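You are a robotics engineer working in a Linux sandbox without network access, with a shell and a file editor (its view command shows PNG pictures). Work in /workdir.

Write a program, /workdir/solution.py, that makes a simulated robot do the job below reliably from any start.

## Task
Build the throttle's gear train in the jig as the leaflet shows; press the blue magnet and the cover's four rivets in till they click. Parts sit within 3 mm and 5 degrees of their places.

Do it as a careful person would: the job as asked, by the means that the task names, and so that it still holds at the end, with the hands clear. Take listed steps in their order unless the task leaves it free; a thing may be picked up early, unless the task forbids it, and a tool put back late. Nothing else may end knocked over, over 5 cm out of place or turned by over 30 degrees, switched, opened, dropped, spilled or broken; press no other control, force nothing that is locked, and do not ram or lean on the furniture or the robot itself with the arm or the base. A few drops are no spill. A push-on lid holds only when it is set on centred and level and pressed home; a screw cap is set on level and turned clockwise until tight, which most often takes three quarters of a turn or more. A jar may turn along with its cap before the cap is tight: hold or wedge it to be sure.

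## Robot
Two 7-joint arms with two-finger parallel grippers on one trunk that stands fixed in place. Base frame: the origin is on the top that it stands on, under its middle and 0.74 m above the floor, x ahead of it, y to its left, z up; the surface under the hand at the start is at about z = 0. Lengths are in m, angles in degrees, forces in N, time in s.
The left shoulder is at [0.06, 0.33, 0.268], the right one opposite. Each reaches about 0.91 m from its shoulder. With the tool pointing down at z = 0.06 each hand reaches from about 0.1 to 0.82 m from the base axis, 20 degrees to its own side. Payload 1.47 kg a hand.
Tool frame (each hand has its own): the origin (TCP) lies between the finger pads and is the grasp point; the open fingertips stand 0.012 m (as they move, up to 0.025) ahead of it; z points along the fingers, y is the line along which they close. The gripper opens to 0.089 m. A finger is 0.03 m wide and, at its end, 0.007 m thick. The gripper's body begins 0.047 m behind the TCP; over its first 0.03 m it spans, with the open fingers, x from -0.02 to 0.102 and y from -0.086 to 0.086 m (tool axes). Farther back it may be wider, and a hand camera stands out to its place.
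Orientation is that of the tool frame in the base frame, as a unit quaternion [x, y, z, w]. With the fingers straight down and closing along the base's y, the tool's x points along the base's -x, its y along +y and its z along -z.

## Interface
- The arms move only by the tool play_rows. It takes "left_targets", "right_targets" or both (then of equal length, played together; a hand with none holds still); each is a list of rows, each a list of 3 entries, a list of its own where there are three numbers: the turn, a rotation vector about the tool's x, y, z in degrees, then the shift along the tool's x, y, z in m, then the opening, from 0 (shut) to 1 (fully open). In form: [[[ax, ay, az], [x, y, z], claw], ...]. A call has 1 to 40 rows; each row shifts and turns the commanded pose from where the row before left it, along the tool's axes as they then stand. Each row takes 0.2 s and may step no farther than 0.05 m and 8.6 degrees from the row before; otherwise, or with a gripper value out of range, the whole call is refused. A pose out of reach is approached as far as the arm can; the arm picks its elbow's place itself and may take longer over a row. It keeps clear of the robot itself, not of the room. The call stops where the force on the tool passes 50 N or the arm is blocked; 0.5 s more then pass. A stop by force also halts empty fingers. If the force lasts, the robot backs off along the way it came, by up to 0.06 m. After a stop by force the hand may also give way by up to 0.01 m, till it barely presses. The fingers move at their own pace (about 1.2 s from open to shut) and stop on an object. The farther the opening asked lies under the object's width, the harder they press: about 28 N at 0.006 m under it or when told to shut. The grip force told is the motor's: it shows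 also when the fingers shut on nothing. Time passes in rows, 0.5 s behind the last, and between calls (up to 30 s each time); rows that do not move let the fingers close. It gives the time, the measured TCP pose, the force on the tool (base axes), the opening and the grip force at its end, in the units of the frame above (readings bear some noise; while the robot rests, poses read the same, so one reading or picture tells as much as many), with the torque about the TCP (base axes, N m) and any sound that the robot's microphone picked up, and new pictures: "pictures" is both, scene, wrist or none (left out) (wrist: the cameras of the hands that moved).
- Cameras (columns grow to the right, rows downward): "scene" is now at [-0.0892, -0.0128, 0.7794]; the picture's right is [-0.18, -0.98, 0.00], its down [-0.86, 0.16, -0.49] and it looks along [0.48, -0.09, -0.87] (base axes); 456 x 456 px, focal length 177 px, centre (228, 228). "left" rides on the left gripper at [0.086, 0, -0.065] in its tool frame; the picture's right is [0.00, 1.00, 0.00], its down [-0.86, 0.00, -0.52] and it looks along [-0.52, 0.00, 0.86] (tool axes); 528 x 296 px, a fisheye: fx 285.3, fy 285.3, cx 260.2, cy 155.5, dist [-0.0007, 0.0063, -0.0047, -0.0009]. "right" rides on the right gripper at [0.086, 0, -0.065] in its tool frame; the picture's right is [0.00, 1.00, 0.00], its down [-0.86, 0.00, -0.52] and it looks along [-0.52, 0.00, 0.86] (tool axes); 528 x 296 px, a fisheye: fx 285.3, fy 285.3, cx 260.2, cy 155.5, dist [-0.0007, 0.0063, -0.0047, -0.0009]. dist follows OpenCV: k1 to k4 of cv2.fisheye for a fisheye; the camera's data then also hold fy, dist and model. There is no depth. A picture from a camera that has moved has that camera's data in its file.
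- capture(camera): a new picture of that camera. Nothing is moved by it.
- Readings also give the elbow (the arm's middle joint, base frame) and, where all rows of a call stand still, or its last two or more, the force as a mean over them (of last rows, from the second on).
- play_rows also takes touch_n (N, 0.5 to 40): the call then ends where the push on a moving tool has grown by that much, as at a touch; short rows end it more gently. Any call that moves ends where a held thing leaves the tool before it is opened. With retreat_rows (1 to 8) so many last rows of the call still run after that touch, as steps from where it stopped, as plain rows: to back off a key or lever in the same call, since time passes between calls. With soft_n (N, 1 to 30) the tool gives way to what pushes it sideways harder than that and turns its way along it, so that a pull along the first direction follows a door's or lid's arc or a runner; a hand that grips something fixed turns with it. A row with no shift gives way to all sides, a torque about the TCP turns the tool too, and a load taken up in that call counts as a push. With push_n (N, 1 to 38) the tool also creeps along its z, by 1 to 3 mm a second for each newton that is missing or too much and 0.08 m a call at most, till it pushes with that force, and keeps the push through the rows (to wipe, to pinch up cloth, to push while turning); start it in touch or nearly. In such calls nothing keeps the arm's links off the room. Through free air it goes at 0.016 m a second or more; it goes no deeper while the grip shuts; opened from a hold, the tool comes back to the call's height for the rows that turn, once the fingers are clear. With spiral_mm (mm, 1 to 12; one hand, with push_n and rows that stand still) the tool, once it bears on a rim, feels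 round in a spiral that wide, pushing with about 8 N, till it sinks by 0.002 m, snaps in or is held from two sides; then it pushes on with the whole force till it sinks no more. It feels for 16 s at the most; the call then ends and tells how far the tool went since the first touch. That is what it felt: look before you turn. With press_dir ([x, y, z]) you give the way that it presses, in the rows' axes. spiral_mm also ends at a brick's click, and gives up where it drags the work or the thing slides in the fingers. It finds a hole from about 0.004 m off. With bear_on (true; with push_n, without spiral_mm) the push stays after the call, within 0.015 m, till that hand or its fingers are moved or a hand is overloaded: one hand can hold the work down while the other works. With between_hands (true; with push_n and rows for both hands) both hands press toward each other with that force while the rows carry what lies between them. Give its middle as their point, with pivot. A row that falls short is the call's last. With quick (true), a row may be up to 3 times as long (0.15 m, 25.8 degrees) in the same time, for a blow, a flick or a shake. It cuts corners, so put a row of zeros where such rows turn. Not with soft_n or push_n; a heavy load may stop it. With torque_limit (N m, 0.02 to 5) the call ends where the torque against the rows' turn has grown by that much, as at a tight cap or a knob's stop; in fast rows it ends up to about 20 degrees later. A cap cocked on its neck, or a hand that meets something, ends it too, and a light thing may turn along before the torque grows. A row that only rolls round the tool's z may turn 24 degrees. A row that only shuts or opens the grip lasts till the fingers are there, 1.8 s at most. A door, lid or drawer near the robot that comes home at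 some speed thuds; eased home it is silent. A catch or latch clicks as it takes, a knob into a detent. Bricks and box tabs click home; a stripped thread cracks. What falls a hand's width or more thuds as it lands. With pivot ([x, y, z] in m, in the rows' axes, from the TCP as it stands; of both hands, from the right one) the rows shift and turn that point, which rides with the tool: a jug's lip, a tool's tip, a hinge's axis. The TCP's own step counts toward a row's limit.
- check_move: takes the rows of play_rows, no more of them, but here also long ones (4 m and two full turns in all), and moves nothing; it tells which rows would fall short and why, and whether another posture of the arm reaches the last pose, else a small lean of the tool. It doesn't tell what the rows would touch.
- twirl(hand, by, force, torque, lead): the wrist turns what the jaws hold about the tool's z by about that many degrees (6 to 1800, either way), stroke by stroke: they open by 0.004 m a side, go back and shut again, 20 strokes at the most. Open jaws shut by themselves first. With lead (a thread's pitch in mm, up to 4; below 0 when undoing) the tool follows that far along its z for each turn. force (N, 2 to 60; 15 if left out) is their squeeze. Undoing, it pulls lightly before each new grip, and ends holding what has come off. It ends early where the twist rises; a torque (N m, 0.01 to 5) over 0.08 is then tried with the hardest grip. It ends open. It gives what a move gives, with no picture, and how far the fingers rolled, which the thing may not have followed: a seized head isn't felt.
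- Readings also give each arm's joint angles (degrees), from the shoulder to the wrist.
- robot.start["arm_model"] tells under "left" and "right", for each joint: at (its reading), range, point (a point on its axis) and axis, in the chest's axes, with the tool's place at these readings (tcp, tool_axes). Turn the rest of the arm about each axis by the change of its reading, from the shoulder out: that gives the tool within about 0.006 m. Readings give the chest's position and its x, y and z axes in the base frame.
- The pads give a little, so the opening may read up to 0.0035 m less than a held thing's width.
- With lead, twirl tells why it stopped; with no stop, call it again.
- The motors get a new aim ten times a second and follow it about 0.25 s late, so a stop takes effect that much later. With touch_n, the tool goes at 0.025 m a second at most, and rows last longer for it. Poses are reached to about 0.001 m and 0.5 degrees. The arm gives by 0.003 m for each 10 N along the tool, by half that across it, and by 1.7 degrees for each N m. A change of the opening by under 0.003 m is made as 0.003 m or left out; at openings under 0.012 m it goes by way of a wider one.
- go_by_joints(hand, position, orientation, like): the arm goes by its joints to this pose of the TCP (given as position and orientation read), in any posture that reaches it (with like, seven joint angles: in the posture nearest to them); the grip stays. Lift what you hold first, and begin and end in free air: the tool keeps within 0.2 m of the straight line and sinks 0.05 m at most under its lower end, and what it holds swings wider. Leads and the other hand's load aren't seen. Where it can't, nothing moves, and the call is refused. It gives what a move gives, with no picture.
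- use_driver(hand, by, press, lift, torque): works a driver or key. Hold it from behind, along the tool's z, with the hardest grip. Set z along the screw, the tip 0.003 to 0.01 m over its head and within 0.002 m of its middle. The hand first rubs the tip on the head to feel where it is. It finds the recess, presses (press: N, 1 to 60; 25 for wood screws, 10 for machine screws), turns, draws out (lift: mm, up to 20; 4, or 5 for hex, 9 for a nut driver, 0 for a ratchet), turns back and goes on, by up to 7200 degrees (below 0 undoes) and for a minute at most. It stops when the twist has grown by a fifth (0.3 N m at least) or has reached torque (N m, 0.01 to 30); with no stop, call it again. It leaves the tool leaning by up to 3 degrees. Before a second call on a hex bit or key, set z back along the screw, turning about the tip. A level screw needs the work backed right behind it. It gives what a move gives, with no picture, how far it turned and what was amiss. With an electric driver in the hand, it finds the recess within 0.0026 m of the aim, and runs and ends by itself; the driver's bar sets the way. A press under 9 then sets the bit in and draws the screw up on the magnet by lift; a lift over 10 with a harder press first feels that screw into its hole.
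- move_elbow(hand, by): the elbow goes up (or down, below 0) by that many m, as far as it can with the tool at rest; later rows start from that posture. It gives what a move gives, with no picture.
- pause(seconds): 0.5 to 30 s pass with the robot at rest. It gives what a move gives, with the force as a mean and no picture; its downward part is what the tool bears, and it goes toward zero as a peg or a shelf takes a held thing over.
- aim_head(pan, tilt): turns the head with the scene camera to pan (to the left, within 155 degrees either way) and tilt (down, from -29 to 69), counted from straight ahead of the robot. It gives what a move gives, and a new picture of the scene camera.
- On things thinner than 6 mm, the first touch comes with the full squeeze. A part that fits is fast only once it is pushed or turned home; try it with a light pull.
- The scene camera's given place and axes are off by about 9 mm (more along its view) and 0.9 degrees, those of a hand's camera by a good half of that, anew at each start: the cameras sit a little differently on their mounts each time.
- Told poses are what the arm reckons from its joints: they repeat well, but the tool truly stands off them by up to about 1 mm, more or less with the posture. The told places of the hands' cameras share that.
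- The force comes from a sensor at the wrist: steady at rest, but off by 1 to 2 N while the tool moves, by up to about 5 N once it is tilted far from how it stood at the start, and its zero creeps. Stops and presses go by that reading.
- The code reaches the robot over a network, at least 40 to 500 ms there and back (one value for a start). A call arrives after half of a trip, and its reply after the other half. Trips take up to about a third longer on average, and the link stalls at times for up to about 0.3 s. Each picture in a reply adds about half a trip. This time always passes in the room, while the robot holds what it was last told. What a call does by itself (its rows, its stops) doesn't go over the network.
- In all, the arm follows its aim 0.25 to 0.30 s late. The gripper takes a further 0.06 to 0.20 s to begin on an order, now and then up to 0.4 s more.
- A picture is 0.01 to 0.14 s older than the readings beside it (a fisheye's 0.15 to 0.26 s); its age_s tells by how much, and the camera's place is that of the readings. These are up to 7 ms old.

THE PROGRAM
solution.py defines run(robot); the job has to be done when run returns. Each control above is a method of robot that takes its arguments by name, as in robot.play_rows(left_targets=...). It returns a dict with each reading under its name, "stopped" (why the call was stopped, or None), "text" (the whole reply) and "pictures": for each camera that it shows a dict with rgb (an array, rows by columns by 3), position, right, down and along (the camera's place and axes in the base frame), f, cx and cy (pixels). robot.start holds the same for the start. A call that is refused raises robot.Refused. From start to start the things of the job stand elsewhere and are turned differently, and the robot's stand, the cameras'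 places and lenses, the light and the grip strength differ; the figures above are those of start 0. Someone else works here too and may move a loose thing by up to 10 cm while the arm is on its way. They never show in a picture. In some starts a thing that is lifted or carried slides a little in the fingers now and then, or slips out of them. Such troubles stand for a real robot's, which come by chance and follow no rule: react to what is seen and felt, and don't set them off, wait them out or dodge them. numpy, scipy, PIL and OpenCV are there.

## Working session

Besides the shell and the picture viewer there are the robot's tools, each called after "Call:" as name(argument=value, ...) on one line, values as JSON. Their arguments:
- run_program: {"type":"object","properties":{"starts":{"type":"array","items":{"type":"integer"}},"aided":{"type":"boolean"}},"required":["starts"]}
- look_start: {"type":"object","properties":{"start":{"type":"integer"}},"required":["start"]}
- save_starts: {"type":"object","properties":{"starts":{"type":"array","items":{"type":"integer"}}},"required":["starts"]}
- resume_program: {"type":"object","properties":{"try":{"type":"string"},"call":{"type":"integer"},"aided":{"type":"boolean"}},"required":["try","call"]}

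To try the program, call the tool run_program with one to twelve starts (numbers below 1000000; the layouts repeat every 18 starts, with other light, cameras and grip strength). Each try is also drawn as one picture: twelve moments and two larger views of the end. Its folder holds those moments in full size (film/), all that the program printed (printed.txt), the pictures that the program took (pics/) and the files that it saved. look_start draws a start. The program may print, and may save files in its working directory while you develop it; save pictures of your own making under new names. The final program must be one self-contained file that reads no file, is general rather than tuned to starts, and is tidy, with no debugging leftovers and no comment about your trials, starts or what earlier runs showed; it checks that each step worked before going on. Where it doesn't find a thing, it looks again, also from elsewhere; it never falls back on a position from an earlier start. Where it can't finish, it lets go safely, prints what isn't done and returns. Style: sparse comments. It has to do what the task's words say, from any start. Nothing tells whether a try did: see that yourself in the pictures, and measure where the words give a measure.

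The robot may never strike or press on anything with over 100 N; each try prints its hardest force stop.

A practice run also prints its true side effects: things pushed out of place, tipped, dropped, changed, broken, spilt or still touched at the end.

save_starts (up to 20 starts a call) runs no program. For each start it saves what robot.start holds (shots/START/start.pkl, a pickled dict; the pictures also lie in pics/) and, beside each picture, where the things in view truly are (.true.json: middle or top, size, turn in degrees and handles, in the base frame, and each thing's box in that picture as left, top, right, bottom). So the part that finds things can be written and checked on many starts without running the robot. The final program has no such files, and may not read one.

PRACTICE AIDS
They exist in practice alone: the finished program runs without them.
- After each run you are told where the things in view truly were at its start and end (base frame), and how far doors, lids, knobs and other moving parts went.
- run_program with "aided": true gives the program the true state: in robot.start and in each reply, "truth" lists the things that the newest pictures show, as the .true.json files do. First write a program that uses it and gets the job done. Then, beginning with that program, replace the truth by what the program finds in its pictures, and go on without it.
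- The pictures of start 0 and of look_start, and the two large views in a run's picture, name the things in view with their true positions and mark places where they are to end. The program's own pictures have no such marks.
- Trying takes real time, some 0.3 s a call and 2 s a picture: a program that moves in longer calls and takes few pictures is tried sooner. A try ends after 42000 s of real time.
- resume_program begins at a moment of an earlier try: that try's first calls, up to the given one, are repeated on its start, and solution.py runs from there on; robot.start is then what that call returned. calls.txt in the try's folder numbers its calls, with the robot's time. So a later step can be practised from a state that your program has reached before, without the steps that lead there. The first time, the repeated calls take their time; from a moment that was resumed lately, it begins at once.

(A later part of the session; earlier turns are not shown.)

```bash
cd /workdir && cat src/c_jig.py src/d_parts.py
```

```text
# ---------------------------------------------------------------- finding the jig

def patch(prisms, z, step, without=(), grow=0.0):
    """Points at height z (mm) over the prisms' footprint."""
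    def under(solids):
        level = [(Pose(frame.p * [1, 1, 0], frame.R), size) for frame, size in solids]
        return distance(level, points, reach=0.1)

    points = plane_grid(Pose(), 0.16, 0.16, step * MM).reshape(-1, 3)
    keep = under(prisms) < grow * MM
    if without:
        keep &= under(without) > 0
    return points[keep] + UP * z * MM


def match(terms, around, half, step, yaws, rises=(0.0,)):
    """Slides and turns a pattern over the bench; a term is ([(view, image)], level points, weight)."""
    reach = int(max(np.linalg.norm(points[:, :2], axis=1).max() for _, points, _ in terms) / step) + 2
    n = np.ceil(np.broadcast_to(half, 2) / step).astype(int)
    best = (-np.inf, None)
    for rise in rises:
        levels = [plane_grid(around.moved(UP * (points[0, 2] + rise)), *(n + reach) * step, step) for _, points, _ in terms]
        maps = [sum(view.sample(image, level) for view, image in term[0]) for term, level in zip(terms, levels)]
        for yaw in yaws:
            score = 0
            for image, (_, points, weight) in zip(maps, terms):
                cells = np.rint((points @ turn(UP, yaw).T)[:, :2] / step).astype(int) + reach
                kernel = np.zeros((2 * reach + 1,) * 2, np.float32)
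                np.add.at(kernel, tuple(cells.T), weight / len(points))
                score = score + cv2.matchTemplate(image, kernel, cv2.TM_CCORR)
            at = np.array(np.unravel_index(score.argmax(), score.shape))
            if score.max() > best[0]:
                best = (float(score.max()), around @ flat(*(at - n) * step, yaw, rise))
    return best


def bench_maps(view, around):
    """How much each pixel looks like the blue mat, and how much lighter than the mat it is."""
    points = plane_grid(around, 0.25, 0.4, 0.01)
    seen = view.inside(view.project(points))
    blue, light = (view.sample(image, points)[seen] for image in (view.blue, view.light))
    mat = blue >= np.percentile(blue, 50)
    return (np.clip(view.blue / np.median(blue[mat]) * 2.5 - 0.7, 0, 1).astype(np.float32),
            np.clip((view.light - np.median(light[mat])) / 0.4, -1, 1).astype(np.float32))


def find_jig(view, around, half, step, yaws):
    """The jig's rough pose: a light housing with a dark pocket over a dark plate on the mat."""
    blue, light = bench_maps(view, around)
    eye = around.inv() @ view.eye
    pocket = [prism(0, MOTOR_Y, 0, 1, r=13)]
    housing = patch(egg(0, 1, 34, 25), FLOOR + 3, step / MM, [prism(0, MOTOR_Y, 0, 1, r=17)])
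    plate = patch([prism(0, 28, 0, 1, 62, 82)], 11.5, step / MM)
    mat = patch([prism(0, 28, 0, 1, 82, 102)], 0, step / MM, [prism(0, 28, 0, 1, 68, 88)])
    plate, mat = (points[~hidden(JIG, eye, points)] for points in (plate, mat))
    terms = [(blue, mat, 1), (blue, housing, -0.5), (blue, plate, -0.5), (light, housing, 0.6),
             (light, plate, -0.3), (light, patch(pocket, FLOOR, step / MM), -0.3)]
    return match([([(view, image)], points, weight) for image, points, weight in terms], around, half, step, yaws)


def find_holes(view, jig):
    """The jig's pose that lays the pattern of its small holes over the picture."""
    terms = []
    for z in (POST_TOP, BOSS_TOP):
        centres = [mm(x, y, z) for x, y, top, _ in JIG_HOLES if top == z]
        for radii, weight in (((0.7, 2), -1), ((4.2, 5.2), 1)):
            points = np.vstack([ring(c, r * MM, 12)[0] for c in centres for r in radii])
            terms.append(([(view, view.light)], points, weight * len(centres) / 5))
    return match(terms, jig, 0.022, 0.7 * MM, np.arange(-3, 3.1, 1), np.arange(-15, 16, 5) * MM)


def hole_edges(view, jig, holes, reach, in_sight=None):
    """Rim points of the dark holes in the jig's frame, with their places and normals in the picture."""
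    rings = [ring(mm(x, y, z), r * MM, 24 if r < 8 else 48) for x, y, z, r in holes]
    points, outward = (np.vstack(v) for v in zip(*rings))
    uv, normal = view.normals(jig @ points, np.cross(UP, outward) @ jig.R.T, outward @ jig.R.T)
    uv, strength = view.edges(view.grey, uv, normal, reach)
    keep = strength > 0.06 * ndi.map_coordinates(view.grey, (uv + 2 * normal).T[::-1], order=1) + 2
    if in_sight:
        keep &= in_sight(jig @ (points + UP * MM))
    return points[keep], uv[keep], normal[keep]


def calibrate(views, guesses, mount, jig):
    """Fits the camera's mount and the jig's pose to pictures of the jig's holes."""
    def unpack(x):
        return jig @ flat(x[0], x[1], np.degrees(x[2])), [x[3:9] + e for e in x[9:].reshape(-1, 6)]

    def residuals(x):
        pose, errors = unpack(x)
        out = [((view.project(pose @ points, e) - uv) * normal).sum(1) * 0.6
               for view, e, (points, uv, normal) in zip(views, errors, seen)]
        return np.concatenate(out + [x[3:6] / 0.02, x[6:9] / 0.03, x[9:] / 0.0005])

    x = np.r_[np.zeros(3), mount, np.zeros(6 * len(views))]
    for reach in (2.5, 1.5):
        seen = [hole_edges(view, guess, JIG_HOLES, reach) for view, guess in zip(views, guesses)]
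        fit = least_squares(residuals, x, loss='soft_l1', f_scale=0.3, x_scale=1e-3, max_nfev=40)
        x = fit.x
        pose, errors = unpack(x)
        mount[:] = x[3:9]
        guesses = [view.pose() @ view.pose(e).inv() @ pose for view, e in zip(views, errors)]
    return pose, guesses, float(np.median(np.abs(fit.fun))) / 0.6


def locate_station(cell):
    """Finds the jig with the head camera, which tells where the arms may go."""
    picture = cell.readings['pictures'].get('scene')
    for pan, tilt in ((0, 62), (-20, 58), (20, 58), (0, 50), (0, 68), (None, None)):
        if picture is not None:
            view = View(picture, np.zeros(6))
            _, rough = find_jig(view, flat(0.35, 0), (0.27, 0.45), 0.005, range(-80, 81, 6))
            score, jig = find_jig(view, rough, 0.03, 0.003, range(-12, 13, 2))
            if score > 1.45:
                cell.jig = jig
                cell.fixtures = {name: placed(jig, prisms) for name, prisms in
                                 (('jig', JIG), ('sign', SIGN_FRAME), ('unknown', UNKNOWN))}
                return
        if pan is None:
            raise Trouble('the jig was not found')
        for arm in cell.arms.values():
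            aside = arm.chain.shoulder + [0.27, 0, 0.1]
            arm.line(Pose(aside, arm.pose.R))
        picture = cell.arms['left'].call('aim_head', pan=pan, tilt=tilt)['pictures']['scene']


def calibrate_hand(cell, arm):
    """Looks at the jig from above and from four sides, turning only the wrist between the sides."""
    view = cell.look_at(cell.jig @ mm(0, 31, 90), 0.26, arms=[arm])
    _, jig = find_jig(view, cell.jig, 0.05, 0.002, range(-10, 11, 2))
    score, guess = find_holes(view, jig)
    if score < 0.35:
        raise Trouble("the jig's holes were not found")
    views, guesses = [view], [guess]
    jig, guesses, _ = calibrate(views, guesses, arm.mount, jig)
    plans = cell.ranked(arm, [Pose(jig @ mm(0, 31, 170), tool_axes(yaw)) for yaw in range(0, 360, 45)], np.zeros(8))
    if not plans:
        raise Trouble('the jig is out of reach')
    q = plans[0][2].copy()
    for last in np.array([135, 45, -45, -135]) * (1 if arm.joints[6] > 0 else -1):
        q[6] = last
        cell.travel(arm, q)
        view = cell.look(arm)
        score, guess = find_holes(view, jig)
        if score > 0.35:
            views.append(view)
            guesses.append(guess)
    jig, _, miss = calibrate(views, guesses, arm.mount, jig)
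    if len(views) < 4 or miss > 0.6:
        raise Trouble('the hand camera could not be calibrated')
    cell.jig = arm.jig = jig
    cell.fixtures['jig'] = placed(jig, JIG)
    print(arm.hand, len(views), round(miss, 2), np.round(arm.mount * 1e3, 2), np.round(jig.p * 1e3, 2), round(heading(jig.R[:, 0]), 2))
# ---------------------------------------------------------------- the loose parts

# Round parts from the foot up, as they stand when fitted: (z0, z1, radius, colour) in mm.
PROFILES = {
    'motor': [(0, 3, 13, 'black'), (3, 50, 14.5, 'grey'), (50, 64, 5.5, 'brass')],
    'axle': [(0, 46, 3, 'grey')],
    'spring': [(0, 12, 15.3, 'brass')],
    'gear': [(0, 7.5, 28, 'orange'), (7.5, 16, 9.7, 'orange')],
    'magnet': [(0, 13, 9.8, 'blue')],
    'idler': [(0, 12, 6.9, 'white'), (12, 18.3, 20, 'white'), (18.3, 27, 7.2, 'white')],
    'rivet': [(0, 16, 2.9, 'red'), (16, 26, 7, 'red')],
}
BORES = {'spring': (12.9, 12.9), 'gear': (4, 4), 'magnet': (4, 6.5), 'idler': (3.4, 3.4)}
# Tilts at which a round part can lie on the bench, the usual one first.
RESTS = {'motor': (0, 90, 180), 'axle': (90, 0), 'spring': (0, 90), 'gear': (0, 180, 155), 'magnet': (0, 180, 90),
         'idler': (0, 42, 180, 147), 'rivet': (90, 76, 110, 180)}
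PLAIN = ('white', 'grey', 'black')
EAR_TOP, COVER_TOP, PLUG_TOP, PLUG_Y = 25.5, 47, 69, 26
COVER = (egg(0, COVER_TOP, 36, 27) + [prism(0, PLUG_Y, COVER_TOP, PLUG_TOP, 9.5, 17)]
         + [prism(0, y, 22, EAR_TOP, abs(x), 0, 8.2) for x, y in POSTS[:2]])
HOLDER = [prism(40, 315, 0, 20, 25, 50), prism(40, 315, 0, 3, 25, 67)] + [prism(40, y, 3, 6, r=4) for y in (256, 374)]
RACK = [prism(-80, -202, 0, 20, 20, 78), prism(-80, -202, 0, 3, 20, 94)] + [prism(-80, y, 3, 6, r=4) for y in (-115, -289)]
AXLE_STAND = mm(40, 347.6, 6)
# Where each part goes: x, y, and the height of its foot when it first meets the jig and when it is home.
SEATS = {'motor': (0, MOTOR_Y, FLOOR, 43), 'axle': (0, AXLE_Y, BOSS_TOP, 71), 'spring': (0, 0, SHAFT_TOP, FLOOR),
         'gear': (0, 0, SHAFT_TOP, 89), 'magnet': (0, 0, SHAFT_TOP, 105), 'idler': (0, AXLE_Y, 117, BOSS_TOP),
         'cover': (0, 0, 118, FLOOR), 'rivet': (0, 0, 102.5, 86.5)}
LEAFLET_SLOPE = Pose(mm(-94, 0, 0), turn([0, 1, 0], 29.3))
LEAFLET = placed(LEAFLET_SLOPE, [prism(38, y, 0, 303, 40, 43) for y in range(-172, 173, 86)])
BENCH = (-400, 430, -620, 690)


def circle(x, y, z, r, n=20):
    return ring(mm(x, y, z), r * MM / np.cos(np.pi / n) ** 0.6, n)[0]


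def oblong(x, y, z, hx, hy):
    return mm(*[(x + i * hx, y + j * hy, z) for i in (-1, 1) for j in (-1, 1)])


class Part:
    """A part of round profile; its frame lies in the middle of its foot."""

    def __init__(self, name):
        self.name, self.profile = name, PROFILES[name]
        self.height = self.profile[-1][1]
        self.middle = mm(0, 0, self.height / 2)
        self.colours = list(dict.fromkeys(section[3] for section in reversed(self.profile)))
        self.shape = [prism(0, 0, z0, z1, r=r) for z0, z1, r, _ in self.profile]
        self.rims = [(circle(0, 0, z0, r), circle(0, 0, z1, r)) for z0, z1, r, _ in self.profile]
        self.pose = self.grasp = None
        self.fitted, self.failures = False, []

    def prisms(self):
        return placed(self.pose, self.shape)

    def outline(self):
        return np.vstack([rim for pair in self.rims for rim in pair])

    def lowest(self, pose):
        sine = np.hypot(*pose.axis[:2])
        return pose.p[2] + MM * min(z * pose.axis[2] - r * sine for z0, z1, r, _ in self.profile for z in (z0, z1))

    def rests(self):
        poses = [Pose(R=turn(UP, yaw) @ turn([0, 1, 0], tilt)) for tilt in RESTS[self.name]
                 for yaw in (range(0, 360, 24) if tilt % 180 else [0])]
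        return [pose.moved(-UP * self.lowest(pose)) for pose in poses]

    def usual(self, pose):
        return abs(angle(pose.axis, UP) - RESTS[self.name][0]) < 3

    def faces(self, eye):
        """Convex patches (points, colour, amount) as seen from the eye, the hindmost first."""
        level, out = eye[2] / MM, []
        for (z0, z1, _, colour), rims in sorted(zip(self.profile, self.rims),
                                                key=lambda s: -abs(level - (s[0][0] + s[0][1]) / 2)):
            out.append((np.vstack(rims), colour, {'grey': 0.35, 'white': 0.4}.get(colour, 1)))
            if not z0 < level < z1:
                out.append((rims[int(level > z0)], colour, 1))
        if self.name in BORES and not 0 < level < self.height:
            ends = [circle(0, 0, z, r) for z, r in zip((0, self.height), BORES[self.name])]
            out.append((np.vstack(ends), 'through', 0) if self.name == 'spring' else (ends[int(level > 0)], None, 0))
        return out


class Cover(Part):
    """Its frame lies over the shaft, level with its lower edge."""

    def __init__(self):
        self.name, self.profile, self.colours = 'cover', None, ['black', 'white']
        self.height, self.middle, self.shape = PLUG_TOP, mm(0, PLUG_Y, 30), COVER
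        self.rims = [np.vstack([circle(0, y, z, r, 32) for z in (0, COVER_TOP) for y, r in ((0, 36), (MOTOR_Y, 27))]),
                     np.vstack([oblong(0, PLUG_Y, z, 9.5, 17) for z in (COVER_TOP, PLUG_TOP)])]
        self.ears = [np.vstack([circle(f * x, y, z, 8.2, 14) for f in (0.6, 1) for z in (22, EAR_TOP)]) for x, y in POSTS]
        self.pose = self.grasp = None
        self.fitted, self.failures = False, []

    def outline(self):
        return np.vstack([self.rims[0][::2], self.rims[1]] + [ear[28::2] for ear in self.ears])

    def lowest(self, pose):
        return (pose @ self.outline())[:, 2].min()

    def rests(self):
        return [flat(0, 0, yaw) for yaw in range(0, 360, 15)]

    def usual(self, pose):
        return True

    def faces(self, eye):
        holes = [np.vstack([circle(x, y, z, 3.6, 12) for z in (22, EAR_TOP)]) for x, y in POSTS]
        return ([(ear, 'black', 1) for ear in self.ears] + [(hole, 'through', 0) for hole in holes]
                + [(self.rims[0], 'black', 1), (oblong(0, -13.9, COVER_TOP, 9.5, 14.4), 'white', 0.85),
                   (self.rims[1], 'black', 1)])


class Holder(Part):
    """The block that the axle stands in; its frame is the jig's."""

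    def __init__(self):
        self.colours, self.middle = ['grey'], mm(40, 325, 15)

    def outline(self):
        return np.vstack([oblong(40, 315, 3, 25, 67), oblong(40, 315, 20, 25, 50)])

    def lowest(self, pose):
        return pose.p[2]

    def faces(self, eye):
        def level(z):
            return np.vstack([circle(40 + x, 315 + y, z, 3, 8) for x in (-22, 22) for y in np.linspace(-47, 47, 5)])

        flange = np.vstack([oblong(40, 315, 3, 22, y) for y in (20, 45, 67)])
        return [(flange, 'grey', 1), (np.vstack([level(0), level(20)]), 'grey', 0.4), (level(20), 'grey', 1)]
```

```bash
cd /workdir && cat src/e_vision.py src/f_survey.py src/g_grips.py
```

```text
# ---------------------------------------------------------------- seeing the parts

def ramp(x, middle, span):
    return np.clip(0.5 + (x - middle) / span, 0, 1).astype(np.float32)


def shades(view):
    """For each colour of the job, how much each pixel shows it; the mat sets the white balance."""
    if view.shades is None:
        r, g, b = view.colour.transpose(2, 0, 1)
        mat = (b > 1.3 * r) & (g > 1.1 * r) & (b > g) & (b < 1.7 * g) & (g > 25)
        gain = [48, 76, 96] / np.median(view.colour[mat], 0) if mat.mean() > 0.03 else 1
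        colour = cv2.GaussianBlur((view.colour * gain).astype(np.float32), (0, 0), 0.6)
        r, g, b = colour.transpose(2, 0, 1)
        warmth = (r - b) / (r + b + 20)
        core = cv2.GaussianBlur(colour * np.maximum(r - b, 0.1)[..., None] ** 2, (0, 0), 1.3)
        hue = (core[..., 1] - core[..., 2]) / np.maximum(core[..., 0] - core[..., 2], 1e-6)
        neutral = ramp(warmth, -0.15, 0.16) * (1 - ramp(warmth, 0.15, 0.15))
        view.shades = {
            'red': ramp(warmth, 0.25, 0.4) * (hue < 0.13),
            'orange': ramp(warmth, 0.3, 0.4) * ramp(r, 60, 40) * (hue >= 0.13) * (hue < 0.54),
            'brass': ramp((r + g - 2 * b) / (r + g + 2 * b + 60), 0.11, 0.12) * ramp(b, 115, -30) * (hue >= 0.54),
            'blue': ramp((b - 1.2 * g - 0.3 * r) / (b + 25), 0.1, 0.22),
            'white': ramp(np.minimum(r, b), 105, 70) * neutral,
            'grey': neutral * ramp(g, 40, 24),
            'black': ramp(75 - b - 1.5 * np.abs(b - r), 5, 36),
            'mat': 1 - ramp(warmth, -0.13, 0.14),
        }
    return view.shades


def fill(image, uv, value, scale=1):
    corners = np.rint(((np.clip(uv, -3000, 3000) + 0.5) * scale - 0.5) * 16).astype(np.int32)
    cv2.fillConvexPoly(image, cv2.convexHull(corners), value, cv2.LINE_8, 4)


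def silhouette(view, prisms, grow=0.0):
    """The pixels that the prisms cover."""
    mask = np.zeros(view.grey.shape, np.uint8)
    around = np.round(ring((0, 0, 0), 1, 16)[1], 9)
    for frame, size in prisms:
        rim = np.sign(around) * size[:3] + around * (size[3] + grow)
        points = frame @ np.vstack([rim + UP * f * (size[2] + grow) for f in np.linspace(-1, 1, 5)])
        ahead = unit(points - view.eye) @ view.told.axis > 0.05
        if ahead.sum() > 2:
            fill(mask, view.project(points[ahead]), 1)
    return mask > 0


def finger_mask(view):
    near = silhouette(view, placed(view.tool, finger_prisms(view.width)), 3 * MM)
    dark = cv2.dilate((shades(view)['black'] > 0.5).astype(np.uint8), np.ones((3, 3))) > 0
    return near & dark


class Sighting:
    """The piece of a picture around a part, to be compared with drawings of that part."""

    def __init__(self, view, part, pose, solids, margin=8 * MM):
        self.view, self.part = view, part
        outline = pose @ part.outline()
        uv = view.project(outline)
        self.pixel = norm(outline.mean(0) - view.eye) / view.focal[0]
        self.low = np.clip(uv.min(0) - margin / self.pixel - 3, 0, view.size - 4).astype(int)
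        high = np.clip(uv.max(0) + margin / self.pixel + 4, self.low + 4, view.size).astype(int)
        box = np.s_[self.low[1]:high[1], self.low[0]:high[0]]
        self.seen = np.dstack([shades(view)[colour][box] for colour in part.colours])
        probes = 0.85 * outline + 0.15 * outline.mean(0)
        middle = unit(outline.mean(0) - view.eye)
        solids = [(frame, size) for frame, size in solids
                  if norm(np.cross(frame.p - view.eye, middle)) < norm(size[:3]) + size[3] + 0.12]
        front = [solid for solid in solids if hidden([solid], view.eye, probes[::3]).any()]
        weight = 1.0 - (silhouette(view, front, MM) | finger_mask(view))[box]
        behind = silhouette(view, solids, 1.5 * MM)[box]
        self.weight = np.dstack([weight * (1 - 0.8 * behind * (colour in PLAIN)) for colour in part.colours])
        self.weight = self.weight.astype(np.float32)
        self.scale = 4 if weight.size < 6000 else 3 if weight.size < 20000 else 2
        self.share = float(view.inside(uv).mean() * self.mean(self.weight[..., :1], self.draw(pose).max(2, keepdims=True)))

    @staticmethod
    def mean(values, weights):
        return (values * weights).sum() / (weights.sum() + 1e-6)

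    def draw(self, pose):
        h, w, n = self.seen.shape
        image = np.zeros((h * self.scale, w * self.scale, n), np.uint8)
        faces = self.part.faces(pose.inv() @ self.view.eye)
        uv = self.view.project(pose @ np.vstack([face[0] for face in faces])) - self.low
        for (_, colour, amount), corners in zip(faces, np.split(uv, np.cumsum([len(face[0]) for face in faces]))):
            if colour == 'through':
                ends = [cv2.convexHull(end.astype(np.float32)) for end in np.split(corners, 2)]
                area, corners = cv2.intersectConvexConvex(*ends)
                if area <= 0:
                    continue
            fill(image, corners.reshape(-1, 2), [255 * amount * (c == colour) for c in self.part.colours], self.scale)
        return cv2.resize(image, (w, h), interpolation=cv2.INTER_AREA).reshape(h, w, n) / np.float32(255)

    def residual(self, pose, blur):
        stride = max(1, int(blur * 1.3))
        return cv2.GaussianBlur((self.draw(pose) - self.seen) * self.weight, (0, 0), blur)[::stride, ::stride].ravel()

    def likeness(self, pose):
        """Overlap and total of drawing and picture near the part."""
        drawn = cv2.GaussianBlur(self.draw(pose), (0, 0), 0.8).reshape(self.seen.shape)
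        near = cv2.dilate((drawn.max(2) > 0.1).astype(np.uint8), np.ones((3, 3)), iterations=int(3 * MM / self.pixel) + 1)
        w = self.weight ** 2 * near[..., None]
        return np.array([2 * (w * drawn * self.seen).sum(), (w * (drawn ** 2 + self.seen ** 2)).sum() + 4])

    def slide(self, pose, reach):
        """The pose shifted along the bench to where it matches best, and that match."""
        drawn, w = self.draw(pose), self.weight ** 2
        k = int(reach / self.pixel) + 1

        def correlate(a, b):
            return cv2.matchTemplate(cv2.copyMakeBorder(a, k, k, k, k, cv2.BORDER_CONSTANT), b, cv2.TM_CCORR)

        score = 2 * correlate(w * self.seen, drawn) - correlate(w, drawn ** 2)
        row, column = np.unravel_index(score.argmax(), score.shape)
        middle = pose @ self.part.middle
        shift = self.view.on_level(self.view.project(middle) + [column - k, row - k], middle[2]) - middle
        return float(score.max()), pose.moved(shift)


def likeness(sightings, pose):
    overlap, total = sum(s.likeness(pose) for s in sightings)
    return overlap / total


def fit(sightings, vary, spreads, blurs=(2.0, 0.9)):
    """The best pose of the family vary(x), where x is in mm or degrees and expected within spreads."""
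    x, prior = np.zeros(len(spreads)), 1 / np.array(spreads, float)
    for blur in blurs:
        def residual(x):
            pose = vary(x)
            return np.concatenate([s.residual(pose, blur) for s in sightings] + [x * prior])

        r = residual(x)
        for _ in range(7):
            J = np.stack([(residual(x + d) - residual(x - d)) / 0.8 for d in 0.4 * np.eye(len(x))], 1)
            step = np.linalg.solve(J.T @ J, -J.T @ r)
            trials = [(residual(x + f * step), x + f * step) for f in (2.2, 1, 0.4)]
            better, moved = min(trials, key=lambda trial: trial[0] @ trial[0])
            if better @ better >= r @ r:
                break
            r, x, change = better, moved, np.abs(moved - x).max()
            if change < 0.05 * blur:
                break
    return vary(x)


def nudged(part, pose, x, y, yaw=0.0, tilt=0.0, lift=0.0):
    """The pose shifted, turned and tipped about the part's middle, at the same height over the bench."""
    across = np.cross(UP, pose.axis) if abs(pose.axis[2]) < 0.999 else pose.R[:, 1]
    new = pose.turned(turn(UP, yaw) @ turn(across, tilt), pose @ part.middle)
    return new.moved(mm(x, y, lift) + UP * (part.lowest(pose) - part.lowest(new)))


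def shifted(part, pose, x):
    return pose.turned(Rot.from_rotvec(x[3:], degrees=True).as_matrix(), pose @ part.middle).moved(x[:3] * MM)


def locate(part, views, spot, solids, reach=0.012):
    """Fits the part to the pictures near a spot; gives the likeness and the pose."""
    guesses = [pose.moved((spot - pose @ part.middle) * [1, 1, 0]) for pose in part.rests()]
    sightings = [Sighting(view, part, guesses[0], solids, reach + 0.5 * norm(part.middle)) for view in views]
    first = max(sightings, key=lambda s: s.share / s.pixel)
    if first.share < 0.1:
        return 0.0, guesses[0]
    eyes = [view.eye - spot for view, s in zip(views, sightings) if s.share > 0.3]
    stereo = any(angle(a, b) > 18 for a in eyes for b in eyes)
    starts = []
    for _, pose in sorted((first.slide(pose, reach) for pose in guesses), key=lambda pair: -pair[0]):
        alike = [p for p in starts if abs(p.axis[2] - pose.axis[2]) < 0.01]
        if len(alike) < 2 and all(p.angle_to(pose) > 60 for p in alike):
            starts.append(pose)
    rests = [fit(sightings, lambda x: nudged(part, pose, *x), [30, 30, 60], (2.0,)) for pose in starts]
    rests.sort(key=lambda pose: (1 - likeness(sightings, pose)) * (0.75 if part.usual(pose) else 1))
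    sightings = [Sighting(view, part, rests[0], solids) for view in views]
    best = fit(sightings, lambda x: nudged(part, rests[0], *x), [30, 30, 60], (0.9,))
    score = likeness(sightings, best)
    if score > 0.4 and stereo:
        bar = (1 - score) * (0.65 if part.usual(best) else 1)
        for pose in rests[:1 if score > 0.96 or not part.profile else 5]:
            free = fit(sightings, lambda x: shifted(part, pose, x), [30] * 6)
            odd = part.lowest(free) > 2.5 * MM or angle(free.axis, best.axis) > 7
            if odd and part.lowest(free) > -2 * MM and 1 - likeness(sightings, free) < bar:
                best, score = free, likeness(sightings, free)
                bar = 1 - score
    return score, best
# ---------------------------------------------------------------- finding the parts

SURVEY = [(-130, 290), (90, 330), (100, 60), (-140, -20), (70, -270), (-130, -280)]
WIDER = [(-20, 450), (-20, -450), (-250, 130), (-250, -130), (150, -100), (-20, 170), (-20, -130),
         (220, 400), (220, -400), (-250, 450), (-250, -450)]
# The colour that gives a part away, the height of that patch and its area, in mm.
SIGNS = {'motor': ('brass', 58, 110), 'axle': ('grey', 3, 200), 'spring': ('brass', 6, 350),
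         'gear': ('orange', 8, 2400), 'magnet': ('blue', 7, 250), 'idler': ('white', 16, 1200),
         'cover': ('black', 35, 7500), 'rivet': ('red', 7, 240)}


def find_leaflet(cell):
    """The leaflet's stand, by its lower edge and its corners against the mat."""
    maps = [(view, (1 - 2 * shades(view)['mat']) * ~finger_mask(view) * ~silhouette(view, cell.fixtures['jig']))
            for view in cell.views]
    terms = []
    for length in (0.012, 0.06, 0.13):
        for ys, weight in ((np.arange(-200, 201, 10), 1), ([-205, -195, 195, 205], 0.5), ([-230, -220, 220, 230], -0.5)):
            terms.append((maps, LEAFLET_SLOPE @ np.array([[0, y * MM, length] for y in ys]), weight))
    terms.append((maps, mm(*[(x, y, 0) for x in (-100, -108) for y in range(-200, 201, 10)]), -1.5))
    score, pose = match(terms, cell.jig @ flat(0.28, 0), (0.12, 0.25), 0.005, range(-24, 25, 2))
    if score < 4:
        raise Trouble('the leaflet was not found')
    return pose


def on_bench(cell, point):
    x, y, _ = (cell.jig.inv() @ point) / MM
    return BENCH[0] < x < BENCH[1] and BENCH[2] < y < BENCH[3] and point[0] > -0.03


def patches(cell, view, part):
    """Where the part's colour shows and no known thing accounts for it."""
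    colour, height, area = SIGNS[part.name]
    mask = shades(view)[colour] > (0.3 if colour == 'brass' else 0.5)
    kin = [p for other in cell.parts if other.pose is not None and other is not part
           and (colour in other.colours or colour in PLAIN) for p in other.prisms()]
    if colour in PLAIN:
        kin += MAST + cell.bases() + cell.fixtures['jig'] + cell.fixtures['racks'] + cell.fixtures['leaflet']
    mask &= ~silhouette(view, kin, 3 * MM) & ~finger_mask(view)
    joined = cv2.dilate(mask.astype(np.uint8), np.ones((3, 3)), iterations=2 * (colour == 'brass'))
    n, labels, stats, centres = cv2.connectedComponentsWithStats(joined)
    sizes, out = np.bincount(labels[mask], minlength=n), []
    for size, uv in zip(sizes[1:], centres[1:]):
        point = view.on_level(uv, height * MM)
        ratio = size * (norm(point - view.eye) / view.focal[0] / MM) ** 2 / area
        if size > 5 and 0.15 < ratio < 3 and angle(view.eye - point, UP) < 58 and on_bench(cell, point):
            if not hidden(cell.fixtures['leaflet'], view.eye, point[None])[0]:
                out.append((point, min(ratio, 1 / ratio)))
    return out


def best_views(cell, views, spot, part, count=3):
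    """The nearest pictures that show the spot well."""
    around, ranked = ring(spot, 0.01, 6)[0], []
    for view in views:
        if view.inside(view.project(spot), 12):
            seen = cell.sight(view, around, view.width, [part]).mean()
            if seen > 0.3:
                ranked.append((norm(view.eye - spot) * (2 - seen) * (1 + angle(view.eye - spot, UP) / 90), view))
    return [view for _, view in sorted(ranked, key=lambda pair: pair[0])[:count]]


def search(cell, part, views):
    """Looks for the part in pictures already taken."""
    groups = []
    for view in views:
        for point, weight in patches(cell, view, part):
            group = next((g for g in groups if norm(g[0] - point) < 0.015 + 0.3 * norm(part.middle)), None)
            if group is None:
                groups.append([point, weight])
            else:
                group[:] = (group[0] * group[1] + point * weight) / (group[1] + weight), group[1] + weight
    found = []
    for spot, _ in sorted(groups, key=lambda g: -g[1])[:5]:
        good = best_views(cell, views, spot, part)
        if good:
            found.append(locate(part, good, spot, cell.solids([part]), 0.012 + 0.6 * norm(part.middle)))
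            if found[-1][0] > 0.85:
                break
    score, pose = max(found, key=lambda pair: pair[0], default=(0, None))
    if score > 0.55:
        part.pose = pose
    return score > 0.55


def seek(cell, spots, since):
    """Looks at one spot after the other till every loose part is accounted for."""
    for spot in [None] + spots:
        if spot is not None:
            try:
                cell.look_at(spot, 0.38, (0, 15, 30), avoid=[view.eye for view in cell.views[since:]])
            except Trouble:
                continue
        for part in cell.parts:
            if part.pose is None and part.grasp is None:
                search(cell, part, cell.views[since:][-12:])
        if all(part.pose is not None or part.grasp is not None for part in cell.parts):
            return True
    return False


def survey(cell):
    cell.fixtures['racks'] = placed(cell.jig, HOLDER + RACK)
    cell.parts = [Cover()] + [Part(name) for name in ['gear', 'idler', 'magnet', 'spring', 'motor', 'axle'] + 4 * ['rivet']]
    cell.part('axle').pose = cell.jig @ Pose(AXLE_STAND)
    for x, y in SURVEY:
        try:
            cell.look_at(cell.jig @ mm(x, y, 0), 0.41, (0, 15))
        except Trouble as trouble:
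            print('survey:', trouble)
    cell.fixtures['leaflet'] = placed(find_leaflet(cell), LEAFLET)
    for part in cell.parts:
        if part.pose is None:
            search(cell, part, cell.views)
    seek(cell, [cell.jig @ mm(x, y, 0) for x, y in WIDER + SURVEY], 0)
    del cell.fixtures['unknown']
# ---------------------------------------------------------------- choosing a grip

# Sections of a part's profile that the fingers may hold, with a cost for each.
HOLDS = {'motor': {1: 0}, 'axle': {0: 0}, 'spring': {0: 0}, 'gear': {1: 0, 0: 6}, 'magnet': {0: 0},
         'idler': {2: 0, 1: 6, 0: 6}, 'rivet': {1: 0, 0: 6}}
# Tilts at which a part may be put down to be taken anew, the best first.
LAYS = {'motor': (0, 90), 'axle': (90,), 'spring': (0,), 'gear': (0, 25, 45), 'magnet': (0, 90),
        'idler': (0, 42), 'rivet': (90,), 'cover': (0,)}
SPINS = range(0, 360, 15)
HOVER = 0.045


class Grip:
    """The tool's pose in the part's frame, and the turns about the part's axis at which to try it."""

    def __init__(self, tool, width, cost, spins):
        self.tool, self.width, self.cost, self.spins = tool, width, cost, spins
        self.name = (round(width / MM), round(angle(tool.axis, -UP) / 15))


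def levelled(pose):
    """The same pose of a round part, spun so that its y is level."""
    y = unit(np.cross(UP, pose.axis)) if abs(pose.axis[2]) < 0.9999 else pose.R[:, 1]
    return Pose(pose.p, np.array([np.cross(y, pose.axis), y, pose.axis]).T)


def side_grip(part, section, pitch, pose):
    """The best place for the pads on a section, clear of the part's wider sections and the bench."""
    z0, z1, radius, _ = part.profile[section]
    R, width = tool_axes(0, pitch), 2 * radius * MM
    z, across, depth = (v.ravel() for v in np.meshgrid(np.arange(z0 + 1, z1, 0.5), np.arange(-13, 13.1), (4, 7)))
    tips = (np.outer(z, UP) - np.outer(across, R[:, 0]) + np.outer(depth, R[:, 2]))
    line = np.outer(np.arange(z0 + 0.25, z1, 0.5), UP)
    touch = []
    for error in (-1.3, 1.3):
        on_pad = (line + [error, 0, 0] - tips[:, None]) @ R
        touch.append(0.5 * ((np.abs(on_pad[..., 0]) < 14.5) & (on_pad[..., 2] < -0.3) & (on_pad[..., 2] > -30)).sum(1))
    touch = np.minimum(*touch)
    edge = np.array([(x, y * radius, -back) for x in np.linspace(-15, 15, 11) for y in (-1, 1) for back in (0, 8, 20)])
    points = (tips[:, None] + edge @ R.T) * MM
    wider = [solid for solid, other in zip(part.shape, part.profile) if other[2] > radius + 1]
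    room = np.minimum(distance(wider, points), (pose @ points)[..., 2]).min(1)
    want = min(z1 - z0 - 1, 9 if part.name != 'axle' else 13)
    score = np.minimum(touch, want) + 0.12 * points[..., 2].min(1) / MM - 0.02 * np.abs(across)
    score += 0.6 * np.minimum(room / MM, 2)
    score[(room < 0.9 * MM) | (touch < 0.45 * want)] = -np.inf
    best = score.argmax()
    if np.isfinite(score[best]):
        return Pose(tips[best] * MM - R[:, 2] * tip_reach(width), R), width, 0.5 * max(0, want - touch[best])


def grips(part, lying):
    """The ways to hold the part when it lies like that, the best first."""
    out = []
    if not part.profile:
        for yaw, width, cost in ((0, 34, 0.7), (90, 19, 0), (180, 34, 0.7), (270, 19, 0)):
            for pitch in (0, -15, 15, -30, 30):
                R = tool_axes(yaw, pitch)
                tool = Pose(mm(0, PLUG_Y, 54 + abs(pitch) / 7) - R[:, 2] * tip_reach(width * MM), R)
                out.append(Grip(tool, width * MM, cost + abs(pitch) / 9, [0]))
        return sorted(out, key=lambda grip: grip.cost)
    upright = abs(lying.axis[2]) > 0.985
    for section, cost in HOLDS[part.name].items():
        for pitch in range(-165, 181, 15):
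            for side in (0,) if upright else (0, 180):
                pose = lying @ flat(0, 0, side)
                slant = angle(pose.R @ tool_axes(0, pitch)[:, 2], -UP)
                found = side_grip(part, section, pitch, pose) if slant < 78 else None
                if found:
                    spins = SPINS if upright else [side + k for k in (0, -20, 20, -45, 45, -70, 70)]
                    awkward = (slant / 50) ** 2 + (min(abs(pitch), 90) / 50) ** 2 + 1.2 * (pitch != 0)
                    out.append(Grip(*found[:2], cost + found[2] + awkward, spins))
    if abs(lying.axis[2]) < 0.45:
        width = part.height * MM
        for side in (1, -1):
            R = Rot.align_vectors([side * UP, lying.R.T @ -UP], [[0, 1, 0], UP], [100, 1])[0].as_matrix()
            for across in (0, -11, 11):
                tip = part.middle + R @ mm(across, 0, min(5, max(s[2] for s in part.profile) - 1.5))
                out.append(Grip(Pose(tip - R[:, 2] * tip_reach(width), R), width, 14 + abs(across) / 10, [0]))
    return sorted(out, key=lambda grip: grip.cost)


def stations(cell, part, tools, width, margins, rises, costs, arms, without=()):
    """For each arm the best of these tool poses that it can come down to: (cost, index, posture, opening)."""
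    keep, openings, extra = [], [], []
    left = [k for k, tool in enumerate(tools) if tool.axis[2] < -0.2]
    for k, margin in enumerate(margins):
        opening = min(max(width + 2 * margin, 0.013), FULL_OPEN)
        room = np.full(len(left), 0.02)
        for rise, size in [(0, opening), (0, width + MM)] + [(rise, opening) for rise in rises]:
            free = np.flatnonzero(room > 0.7 * MM)
            if len(free):
                poses = [tools[left[i]].moved(UP * rise) for i in free]
                room[free] = np.minimum(room[free], cell.hand_room(poses, size, [part, *without]))
        for i, gap in zip(left, room):
            if gap > 0.7 * MM:
                keep.append(i)
                openings.append(opening)
                extra.append(costs[i] + 0.6 * k + 3 * max(0, 1 - gap / (5 * MM)) ** 2)
        left = [i for i, gap in zip(left, room) if gap < 3 * MM]
    best = {}
    for arm in arms if keep else ():
        for cost, k, q in cell.ranked(arm, [tools[i] for i in keep], extra)[:4]:
            high, strain = arm.chain.solve([tools[keep[k]].moved(UP * rises[-1])], [q], 16)
            if np.isfinite(strain[0]) and cell.arm_room(arm, high, cell.parking(cell.other(arm)))[0] > 0:
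                best[arm] = (cost + 0.3 * strain[0], keep[k], high[0], openings[k])
                break
    return best


class Plan:
    def __init__(self, cost, arm, grip, source, spin, posture, opening):
        self.cost, self.arm, self.grip, self.source = cost, arm, grip, source
        self.spin, self.posture, self.opening = spin, posture, opening


def plan_move(cell, part, sources, targets, rise, without=(), most=np.inf):
    """The best arm and grip to bring the part from a source to a target; both are (pose, cost)."""
    best = None
    for grip in grips(part, sources[0][0]):
        if grip.cost > min(best.cost - 0.8 if best else np.inf, most):
            break
        options = [(pose, spin, cost) for pose, cost in sources for spin in grip.spins[:max(1, 24 // len(sources))]]
        tools = [pose @ flat(0, 0, spin) @ grip.tool for pose, spin, _ in options]
        costs = [8 * tool.R[2, 1] ** 2 + option[2] for tool, option in zip(tools, options)]
        picks = stations(cell, part, tools, grip.width, (6 * MM, 2.5 * MM), (0.012, 0.028, HOVER), costs,
                         cell.arms.values(), without)
        if picks:
            for arm, (cost, *_) in put_stations(cell, part, grip.tool, grip.width, targets, rise, picks, without).items():
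                pick_cost, k, posture, opening = picks[arm]
                cost += grip.cost + pick_cost + 2 * part.failures.count((arm.hand, grip.name))
                if best is None or cost < best.cost:
                    best = Plan(cost, arm, grip, *options[k][:2], posture, opening)
    return best


def put_stations(cell, part, tool, width, targets, rise, arms, without=()):
    return stations(cell, part, [pose @ tool for pose, _ in targets], width, (2.5 * MM,), (rise / 3, rise),
                    [cost for _, cost in targets], arms, without)


def free_places(cell, part, tilt, count=7):
    """Poses at that tilt on free spots of the bench, with costs that favour room and the middle."""
    spots = plane_grid(flat(0.33, 0, 0, 0.005), 0.18, 0.45, 0.03).reshape(-1, 3)
    spots = spots[[on_bench(cell, spot) for spot in spots]]
    room = np.minimum(*[distance(cell.solids([part]) + cell.bases(), spots + UP * z, reach=0.2) for z in (0, 0.06)])
    room -= np.linalg.norm(part.outline() - part.middle, axis=1).max()
    costs = 3 * np.maximum(0, 1 - room / 0.07) ** 2 + 100 * (room < 0.012) + (spots[:, 1] / 0.3) ** 2
    costs += (np.maximum(0, 0.22 - spots[:, 0]) / 0.08) ** 2
    out = []
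    for _ in range(count):
        k = costs.argmin()
        for yaw in range(0, 360, 30):
            pose = Pose(R=turn(UP, yaw) @ turn([0, 1, 0], tilt))
            out.append((pose.moved((spots[k] - pose @ part.middle) * [1, 1, 0] - UP * part.lowest(pose)), costs[k]))
        costs = costs + 100 * (np.linalg.norm(spots - spots[k], axis=1) < 0.07)
    return [(pose, cost) for pose, cost in out if cost < 100]
```

```bash
cd /workdir && cat devlog.py devtruth.py off.py t5.py t6.py ex6.py; cat mont.py; ls runs runs/012_start119; cat runs/012_start119/printed.txt | head -50
```

```text
import pickle, sys, time
_log = open('log.txt', 'w')
_call = Arm.call
_N = [0]
_print = print
def print(*a):
    _print(*a); _print(f'#', *a, file=_log, flush=True)
def note(*a):
    _print(f'#', *a, file=_log, flush=True)
def _r(v, n=1): return np.round(np.array(v, float), n).tolist()
def _logged(self, control, **kw):
    t0 = time.process_time()
    try: rep = _call(self, control, **kw)
    except Exception as e:
        _print('REFUSED', control, e, kw.get('like'), file=_log, flush=True); raise
    _N[0] += 1
    who = sys._getframe(1); names = []
    while who and len(names) < 4:
        if who.f_code.co_name not in ('play', '_look', '_logged'): names.append(who.f_code.co_name)
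        who = who.f_back
    opts = {k: (_r(v, 2) if k in ('press_dir', 'like') else v) for k, v in kw.items() if k not in ('hand', 'position', 'orientation', 'camera') and not k.endswith('targets')}
    rows = kw.get(self.hand + '_targets')
    extra = [l for l in rep['text'].split('\n') if not l.startswith(('t:', 'left_', 'right_', 'chest', 'head pan', 'pictures', 'left joints', 'right joints'))]
    _print(_N[0], f"t{self.readings['t']} cpu{t0:.0f}", self.hand[0], '<'.join(names), len(rows) if rows else '', opts or '', 'p', _r(self.pose.p*1e3), 'F', _r(self.force), 'w', round(self.width*1e3, 1), 'g', rep.get(self.hand+'_grip_force'), ('J', _r(self.joints, 0)) if control == 'go_by_joints' else '', ' | '.join(extra), file=_log, flush=True)
    return rep
Arm.call = _logged
_look0 = Arm.look
def _look(self):
    view = _look0(self)
    who = sys._getframe(1).f_code.co_name
    if who == 'look_at': who = sys._getframe(2).f_code.co_name
    view.name = f'v_{_N[0]:03d}_{who}'
    pickle.dump(dict(rgb=view.rgb, focal=view.focal, centre=view.centre, dist=view.dist, told=(view.told.p, view.told.R), tool=(view.tool.p, view.tool.R), width=view.width, mount=view.mount.copy(), hand=self.hand, truth=self.readings.get('truth')), open(view.name + '.pkl', 'wb'))
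    return view
Arm.look = _look
TRUE_NAMES = {'drive motor': 'motor', 'idler axle': 'axle', 'coil spring': 'spring', 'throttle gear': 'gear', 'idler gear': 'idler', 'gear cover': 'cover', 'magnet rotor': 'magnet', 'push rivet': 'rivet'}
def true_pose(t):
    c = np.array(t['centre']); n = TRUE_NAMES.get(t['name'])
    if n is None: return flat(c[0], c[1], t['yaw'] + 90)
    if n == 'cover': return flat(c[0], c[1], t['yaw'] + 90, c[2] - 0.0345) @ flat(0, -0.0253)
    h = PROFILES[n][-1][1] * MM
    return Pose(c, turn(UP, t['yaw']) @ turn([0, 1, 0], t['tilt'])) @ Pose([0, 0, -h / 2])
# offline helpers: load the program's code and saved views
import pickle, glob, sys, numpy as np, cv2
exec(compile(''.join(open(f).read() + '\n' for f in sorted(glob.glob('/workdir/src/*.py'))), 'prog', 'exec'))
np.set_printoptions(precision=2, suppress=True, linewidth=160)
class Fake:
    class Refused(Exception): pass
    def __init__(s, n): s.start = pickle.load(open(f'/workdir/shots/{n % 18}/start.pkl', 'rb'))
def set_joints(arm, q):
    arm.readings[f'{arm.hand}_joint angles'] = list(q); p = arm.chain.pose(np.array(q, float))
    arm.readings[f'{arm.hand}_position'] = p.p; arm.readings[f'{arm.hand}_orientation'] = Rot.from_matrix(p.R).as_quat(); arm.aim = p
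def load(f, mount=None):
    d = pickle.load(open(f, 'rb'))
    if 'told' in d:
        R = d['told'][1]
        pic = dict(rgb=d['rgb'], f=d['focal'][0], fy=d['focal'][1], cx=d['centre'][0], cy=d['centre'][1], dist=d['dist'], position=d['told'][0], right=R[:, 0], down=R[:, 1], along=R[:, 2])
        v = View(pic, d['mount'] if mount is None else mount, Pose(*d['tool']), d['width']); v.truth = d.get('truth'); v.hand = d['hand']
    else:
        v = View(d, np.zeros(6) if mount is None else mount); v.tool = v.told @ CAMERA.inv(); v.width = FULL_OPEN
    v.name = f.split('/')[-1][:-4]
    return v
def zoom(view, centre, half, sc, curves=(), gamma=1.0, pix=(), label=None, rgb=None):
    u, v = view.project(np.array(centre))
    M = np.array([[-1/sc, 0, u+half], [0, -1/sc, v+half]]); n = int(2*half*sc)
    im = cv2.warpAffine(view.rgb if rgb is None else rgb, M, (n, n), flags=cv2.INTER_CUBIC | cv2.WARP_INVERSE_MAP)
    im = (255*(im/255.)**gamma).astype(np.uint8)[..., ::-1].copy()
    for uvs, col in [(view.project(P), (0, 255, 0)) for P in curves] + [(p, (255, 0, 255)) for p in pix]:
        for a in np.stack([(u+half-uvs[:, 0])*sc, (v+half-uvs[:, 1])*sc], -1): cv2.circle(im, (int(a[0]*16), int(a[1]*16)), 13, col, -1, cv2.LINE_AA, 4)
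    if label: cv2.putText(im, label, (3, 14), 0, 0.45, (0, 255, 255), 1)
    return im
def grid(ims, cols, out='/workdir/v/m.png'):
    H = max(i.shape[0] for i in ims); W = max(i.shape[1] for i in ims)
    ims = [np.pad(i, ((0, H-i.shape[0]), (0, W-i.shape[1]), (0, 0))) for i in ims]
    while len(ims) % cols: ims.append(ims[0]*0)
    cv2.imwrite(out, np.vstack([np.hstack(ims[i:i+cols]) for i in range(0, len(ims), cols)]))
exec(open('/workdir/devtruth.py').read())
def dataset(run, pat='*'):
    cal = pickle.load(open(f'/workdir/runs/{run}/cal.pkl', 'rb'))
    views = []
    for f in sorted(glob.glob(f'/workdir/runs/{run}/v_{pat}.pkl')):
        v = load(f); v.mount = cal['mount'][v.hand]; views.append(v)
    return cal, views
RUNS = [f'011_start{n}' for n in (108, 112, 118, 119, 121, 122)]
def make(n): return Cover() if n == 'cover' else Part(n)
def true_cell(run, cal, truth=None):
    cell = Cell(Fake(int(run.split('start')[1]))); cell.jig = Pose(*cal['jig']['right'])
    cell.fixtures = dict(jig=placed(cell.jig, JIG), racks=placed(cell.jig, HOLDER + RACK), sign=placed(cell.jig, SIGN_FRAME))
    for t in truth or cal['truth']:
        if t['name'] in TRUE_NAMES:
            p = make(TRUE_NAMES[t['name']]); p.pose = true_pose(t); p.c = np.array(t['centre']); p.t = t; cell.parts.append(p)
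        else: cell.fixtures['leaflet'] = placed(true_pose(t), LEAFLET); cell.leaflet = true_pose(t)
    return cell
from off import *
import time, json
def layout(n):
    T = {}
    for f in glob.glob(f'/workdir/shots/{n}/pics/*.true.json'):
        d = json.load(open(f)); d = d if isinstance(d, list) else d.get('things', d)
        for t in d: T[t['name'], tuple(t['centre'])] = t
    T = list(T.values()); ax = next(t for t in T if 'axle' in t['name'])
    jig = flat(*ax['centre'][:2], ax['yaw'] + 90) @ flat(-0.04, -0.3476)
    cell = true_cell(f'start{n}', dict(jig=dict(right=(jig.p, jig.R)), truth=T))
    for p in cell.parts:
        if p.profile and p.t['tilt'] % 180:
            p.pose = p.pose.turned(turn(UP, 180 if p.t['tilt'] == 90 else {42: 197, 109: -38}[p.t['tilt']]), p.c)
        if p.name != 'axle' and p.lowest(p.pose) < 0.002: p.pose = p.pose.moved(-UP * p.lowest(p.pose))
    return cell
if __name__ == '__main__':
  for n in [int(a) for a in sys.argv[1:]] or range(18):
    cell = layout(n); out = []; posts = list(POSTS); t0 = time.time()
    for name in ['motor', 'axle', 'spring', 'gear', 'magnet', 'idler', 'cover'] + 4*['rivet']:
        try: p = cell.part(name)
        except StopIteration: continue
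        x, y, entry, home = SEATS[name]
        seats = [cell.jig @ Pose(mm(x, y, home)) for x, y in (posts if name == 'rivet' else [(x, y)])]
        up = UP * {'rivet': 9, 'magnet': 3, 'motor': 2}.get(name, 0) * MM
        plan = plan_move(cell, p, [(seat.moved(up) @ flat(0, 0, s), 0) for seat in seats for s in (SPINS if p.profile else [0])], 0.04, most=5.9)
        k = np.argmin([norm(s.p - plan.target.p) for s in seats]) if plan else 0; seat = seats[k]
        if name == 'rivet': out.append('P%d' % POSTS.index(posts.pop(k)))
        if plan:
            pitch = np.degrees(np.arcsin(plan.grip.tool.R[2, 0])) * -1
            out.append(f"{name[:3]}:{plan.arm.hand[0]}{pitch:.0f}" + ('n' if plan.opening - plan.grip.width < 0.008 else ''))
        else: out.append(f'{name.upper()}!')
        p.pose = seat; p.fitted = True
    print(n, ' '.join(out), f'{time.time()-t0:.0f}s', flush=True)
from off import *
ims = []
for run in RUNS:
    cal, views = dataset(run); cell = true_cell(run, cal); H = Holder()
    ax = next(p for p in cell.parts if p.name == 'axle')
    for v in sorted([v for v in views if v.inside(v.project(ax.c), 60)], key=lambda v: norm(v.eye - ax.c))[:2]:
        s = [Sighting(v, H, cell.jig, [x for x in cell.solids([ax]) if not any(x is y for y in cell.fixtures['racks'])])]
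        pose = fit(s, lambda x: nudged(H, cell.jig, *x), [30, 30, 1])
        print(run, v.hand, f'{likeness(s, pose):.3f} d{norm(v.eye-ax.c):.2f} slant {angle(v.eye-ax.c, UP):.0f}', (pose @ AXLE_STAND - ax.c)[:2]*1e3, round(heading(pose.R[:,0]), 2))
        ims.append(zoom(v, pose @ mm(40, 335, 20), 80, 2.4, [pose @ np.vstack([f[0] for f in H.faces(0)[::2]]), pose @ circle(40, 347.6, 20, 3.5, 12), pose @ circle(40, 347.6, 52, 3, 12)], gamma=0.8))
grid(ims, 4)
def run(robot):
    import pickle
    print(list(robot.start.keys()))
    arm = type('A', (), {})()
    q = np.array([75.87, 18.1, 0, 106.58, 7.32, 61.8, 42.03])
    cell = Cell(robot); arm = cell.arms['right']
    for name, qq in (('refused', q), ('j1 70', q - [6,0,0,0,0,0,0]), ('j1 65', q - [11,0,0,0,0,0,0]), ('lower', q + [0,8,0,0,0,-8,0]), ('j1 85', q + [9,8,0,0,0,-8,0])):
        goal = arm.chain.pose(qq); s = arm.pose
        row = arm.row(np.degrees(Rot.from_matrix(s.R.T @ goal.R).as_rotvec()), (goal.p - s.p) @ s.R)
        print(name, goal.p.round(3), robot.check_move(right_targets=[row])['text'][:400])
    print(cell.arms['left'].joints)
    for d in (10, 7, 4, 2, 0):
        try: arm.swing_to(q - [d,0,0,0,0,0,0]); print('ok', d)
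        except Trouble as e: print(d, e)
    r = robot.aim_head(pan=0, tilt=60)
    for d in (4, 2, 0):
        try: arm.swing_to(q - [d,0,0,0,0,0,0]); print('ok', d)
        except Trouble as e: print(d, e)
import sys,pickle,cv2,numpy as np,glob
# mont.py out scale cols files...
out,sc,cols=sys.argv[1],float(sys.argv[2]),int(sys.argv[3])
ims=[]
for f in sys.argv[4:]:
    if f.endswith('.pkl'): im=pickle.load(open(f,'rb'))['rgb'][...,::-1]
    else: im=cv2.imread(f)
    if im.shape[0]==296: im=im[::-1,::-1]
    im=cv2.resize(np.ascontiguousarray(im),None,fx=sc,fy=sc,interpolation=cv2.INTER_CUBIC)
    cv2.putText(im,f.split('/')[-1][:-4],(5,15),0,0.5,(0,255,255),1)
    ims.append(im)
H=max(i.shape[0] for i in ims);W=max(i.shape[1] for i in ims)
ims=[np.pad(i,((0,H-i.shape[0]),(0,W-i.shape[1]),(0,0))) for i in ims]
while len(ims)%cols: ims.append(ims[0]*0)
cv2.imwrite(out,np.vstack([np.hstack(ims[i:i+cols]) for i in range(0,len(ims),cols)]))
runs:
002_start1
003_start6
004_start6
005_start6
006_start6
007_start10
008_start10
009_start10
009_start6
010_start10
010_start6
011_start108
011_start112
011_start118
011_start119
011_start121
011_start122
012_start119

runs/012_start119:
calls.txt
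film
film.png
pics
printed.txt
solution.py
['stopped', 'text', 't', 'left_position', 'left_orientation', 'left_contact_force', 'left_wrist_torque', 'left_gripper_width', 'left_grip_force', 'left_joint angles', 'left_elbow', 'right_position', 'right_orientation', 'right_contact_force', 'right_wrist_torque', 'right_gripper_width', 'right_grip_force', 'right_joint angles', 'right_elbow', 'chest position', 'chest axes', 'head pan, tilt', 'truth', 'pictures', 'arm_model']
refused [0.163 0.175 0.146] right hand would fall short: row 1 (row 1: the arm would meet the other arm; short by 0.012 m and 0.0 degrees; no clear posture reaches the last pose from here; it does with the tool turned by [13.0, 7.0, -2.0] degrees about the base axes)
j1 70 [0.216 0.162 0.146] every row is in reach
j1 65 [0.258 0.146 0.146] every row is in reach
lower [0.17  0.188 0.08 ] every row is in reach
j1 85 [0.088 0.199 0.08 ] right hand would fall short: row 1 (row 1: the arm would meet the other arm; short by 0.081 m and 2.0 degrees; no clear posture reaches the last pose from here; it does with the tool turned by [23.0, 18.0, -4.0] degrees about the base axes)
[-58.  -40.7  -1.4 131.9  -0.9  88.6   1.1]
ok 10
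ok 7
ok 4
ok 2
0 a move was refused: it found no way there; nothing moved
ok 4
ok 2
0 a move was refused: it found no way there; nothing moved
```

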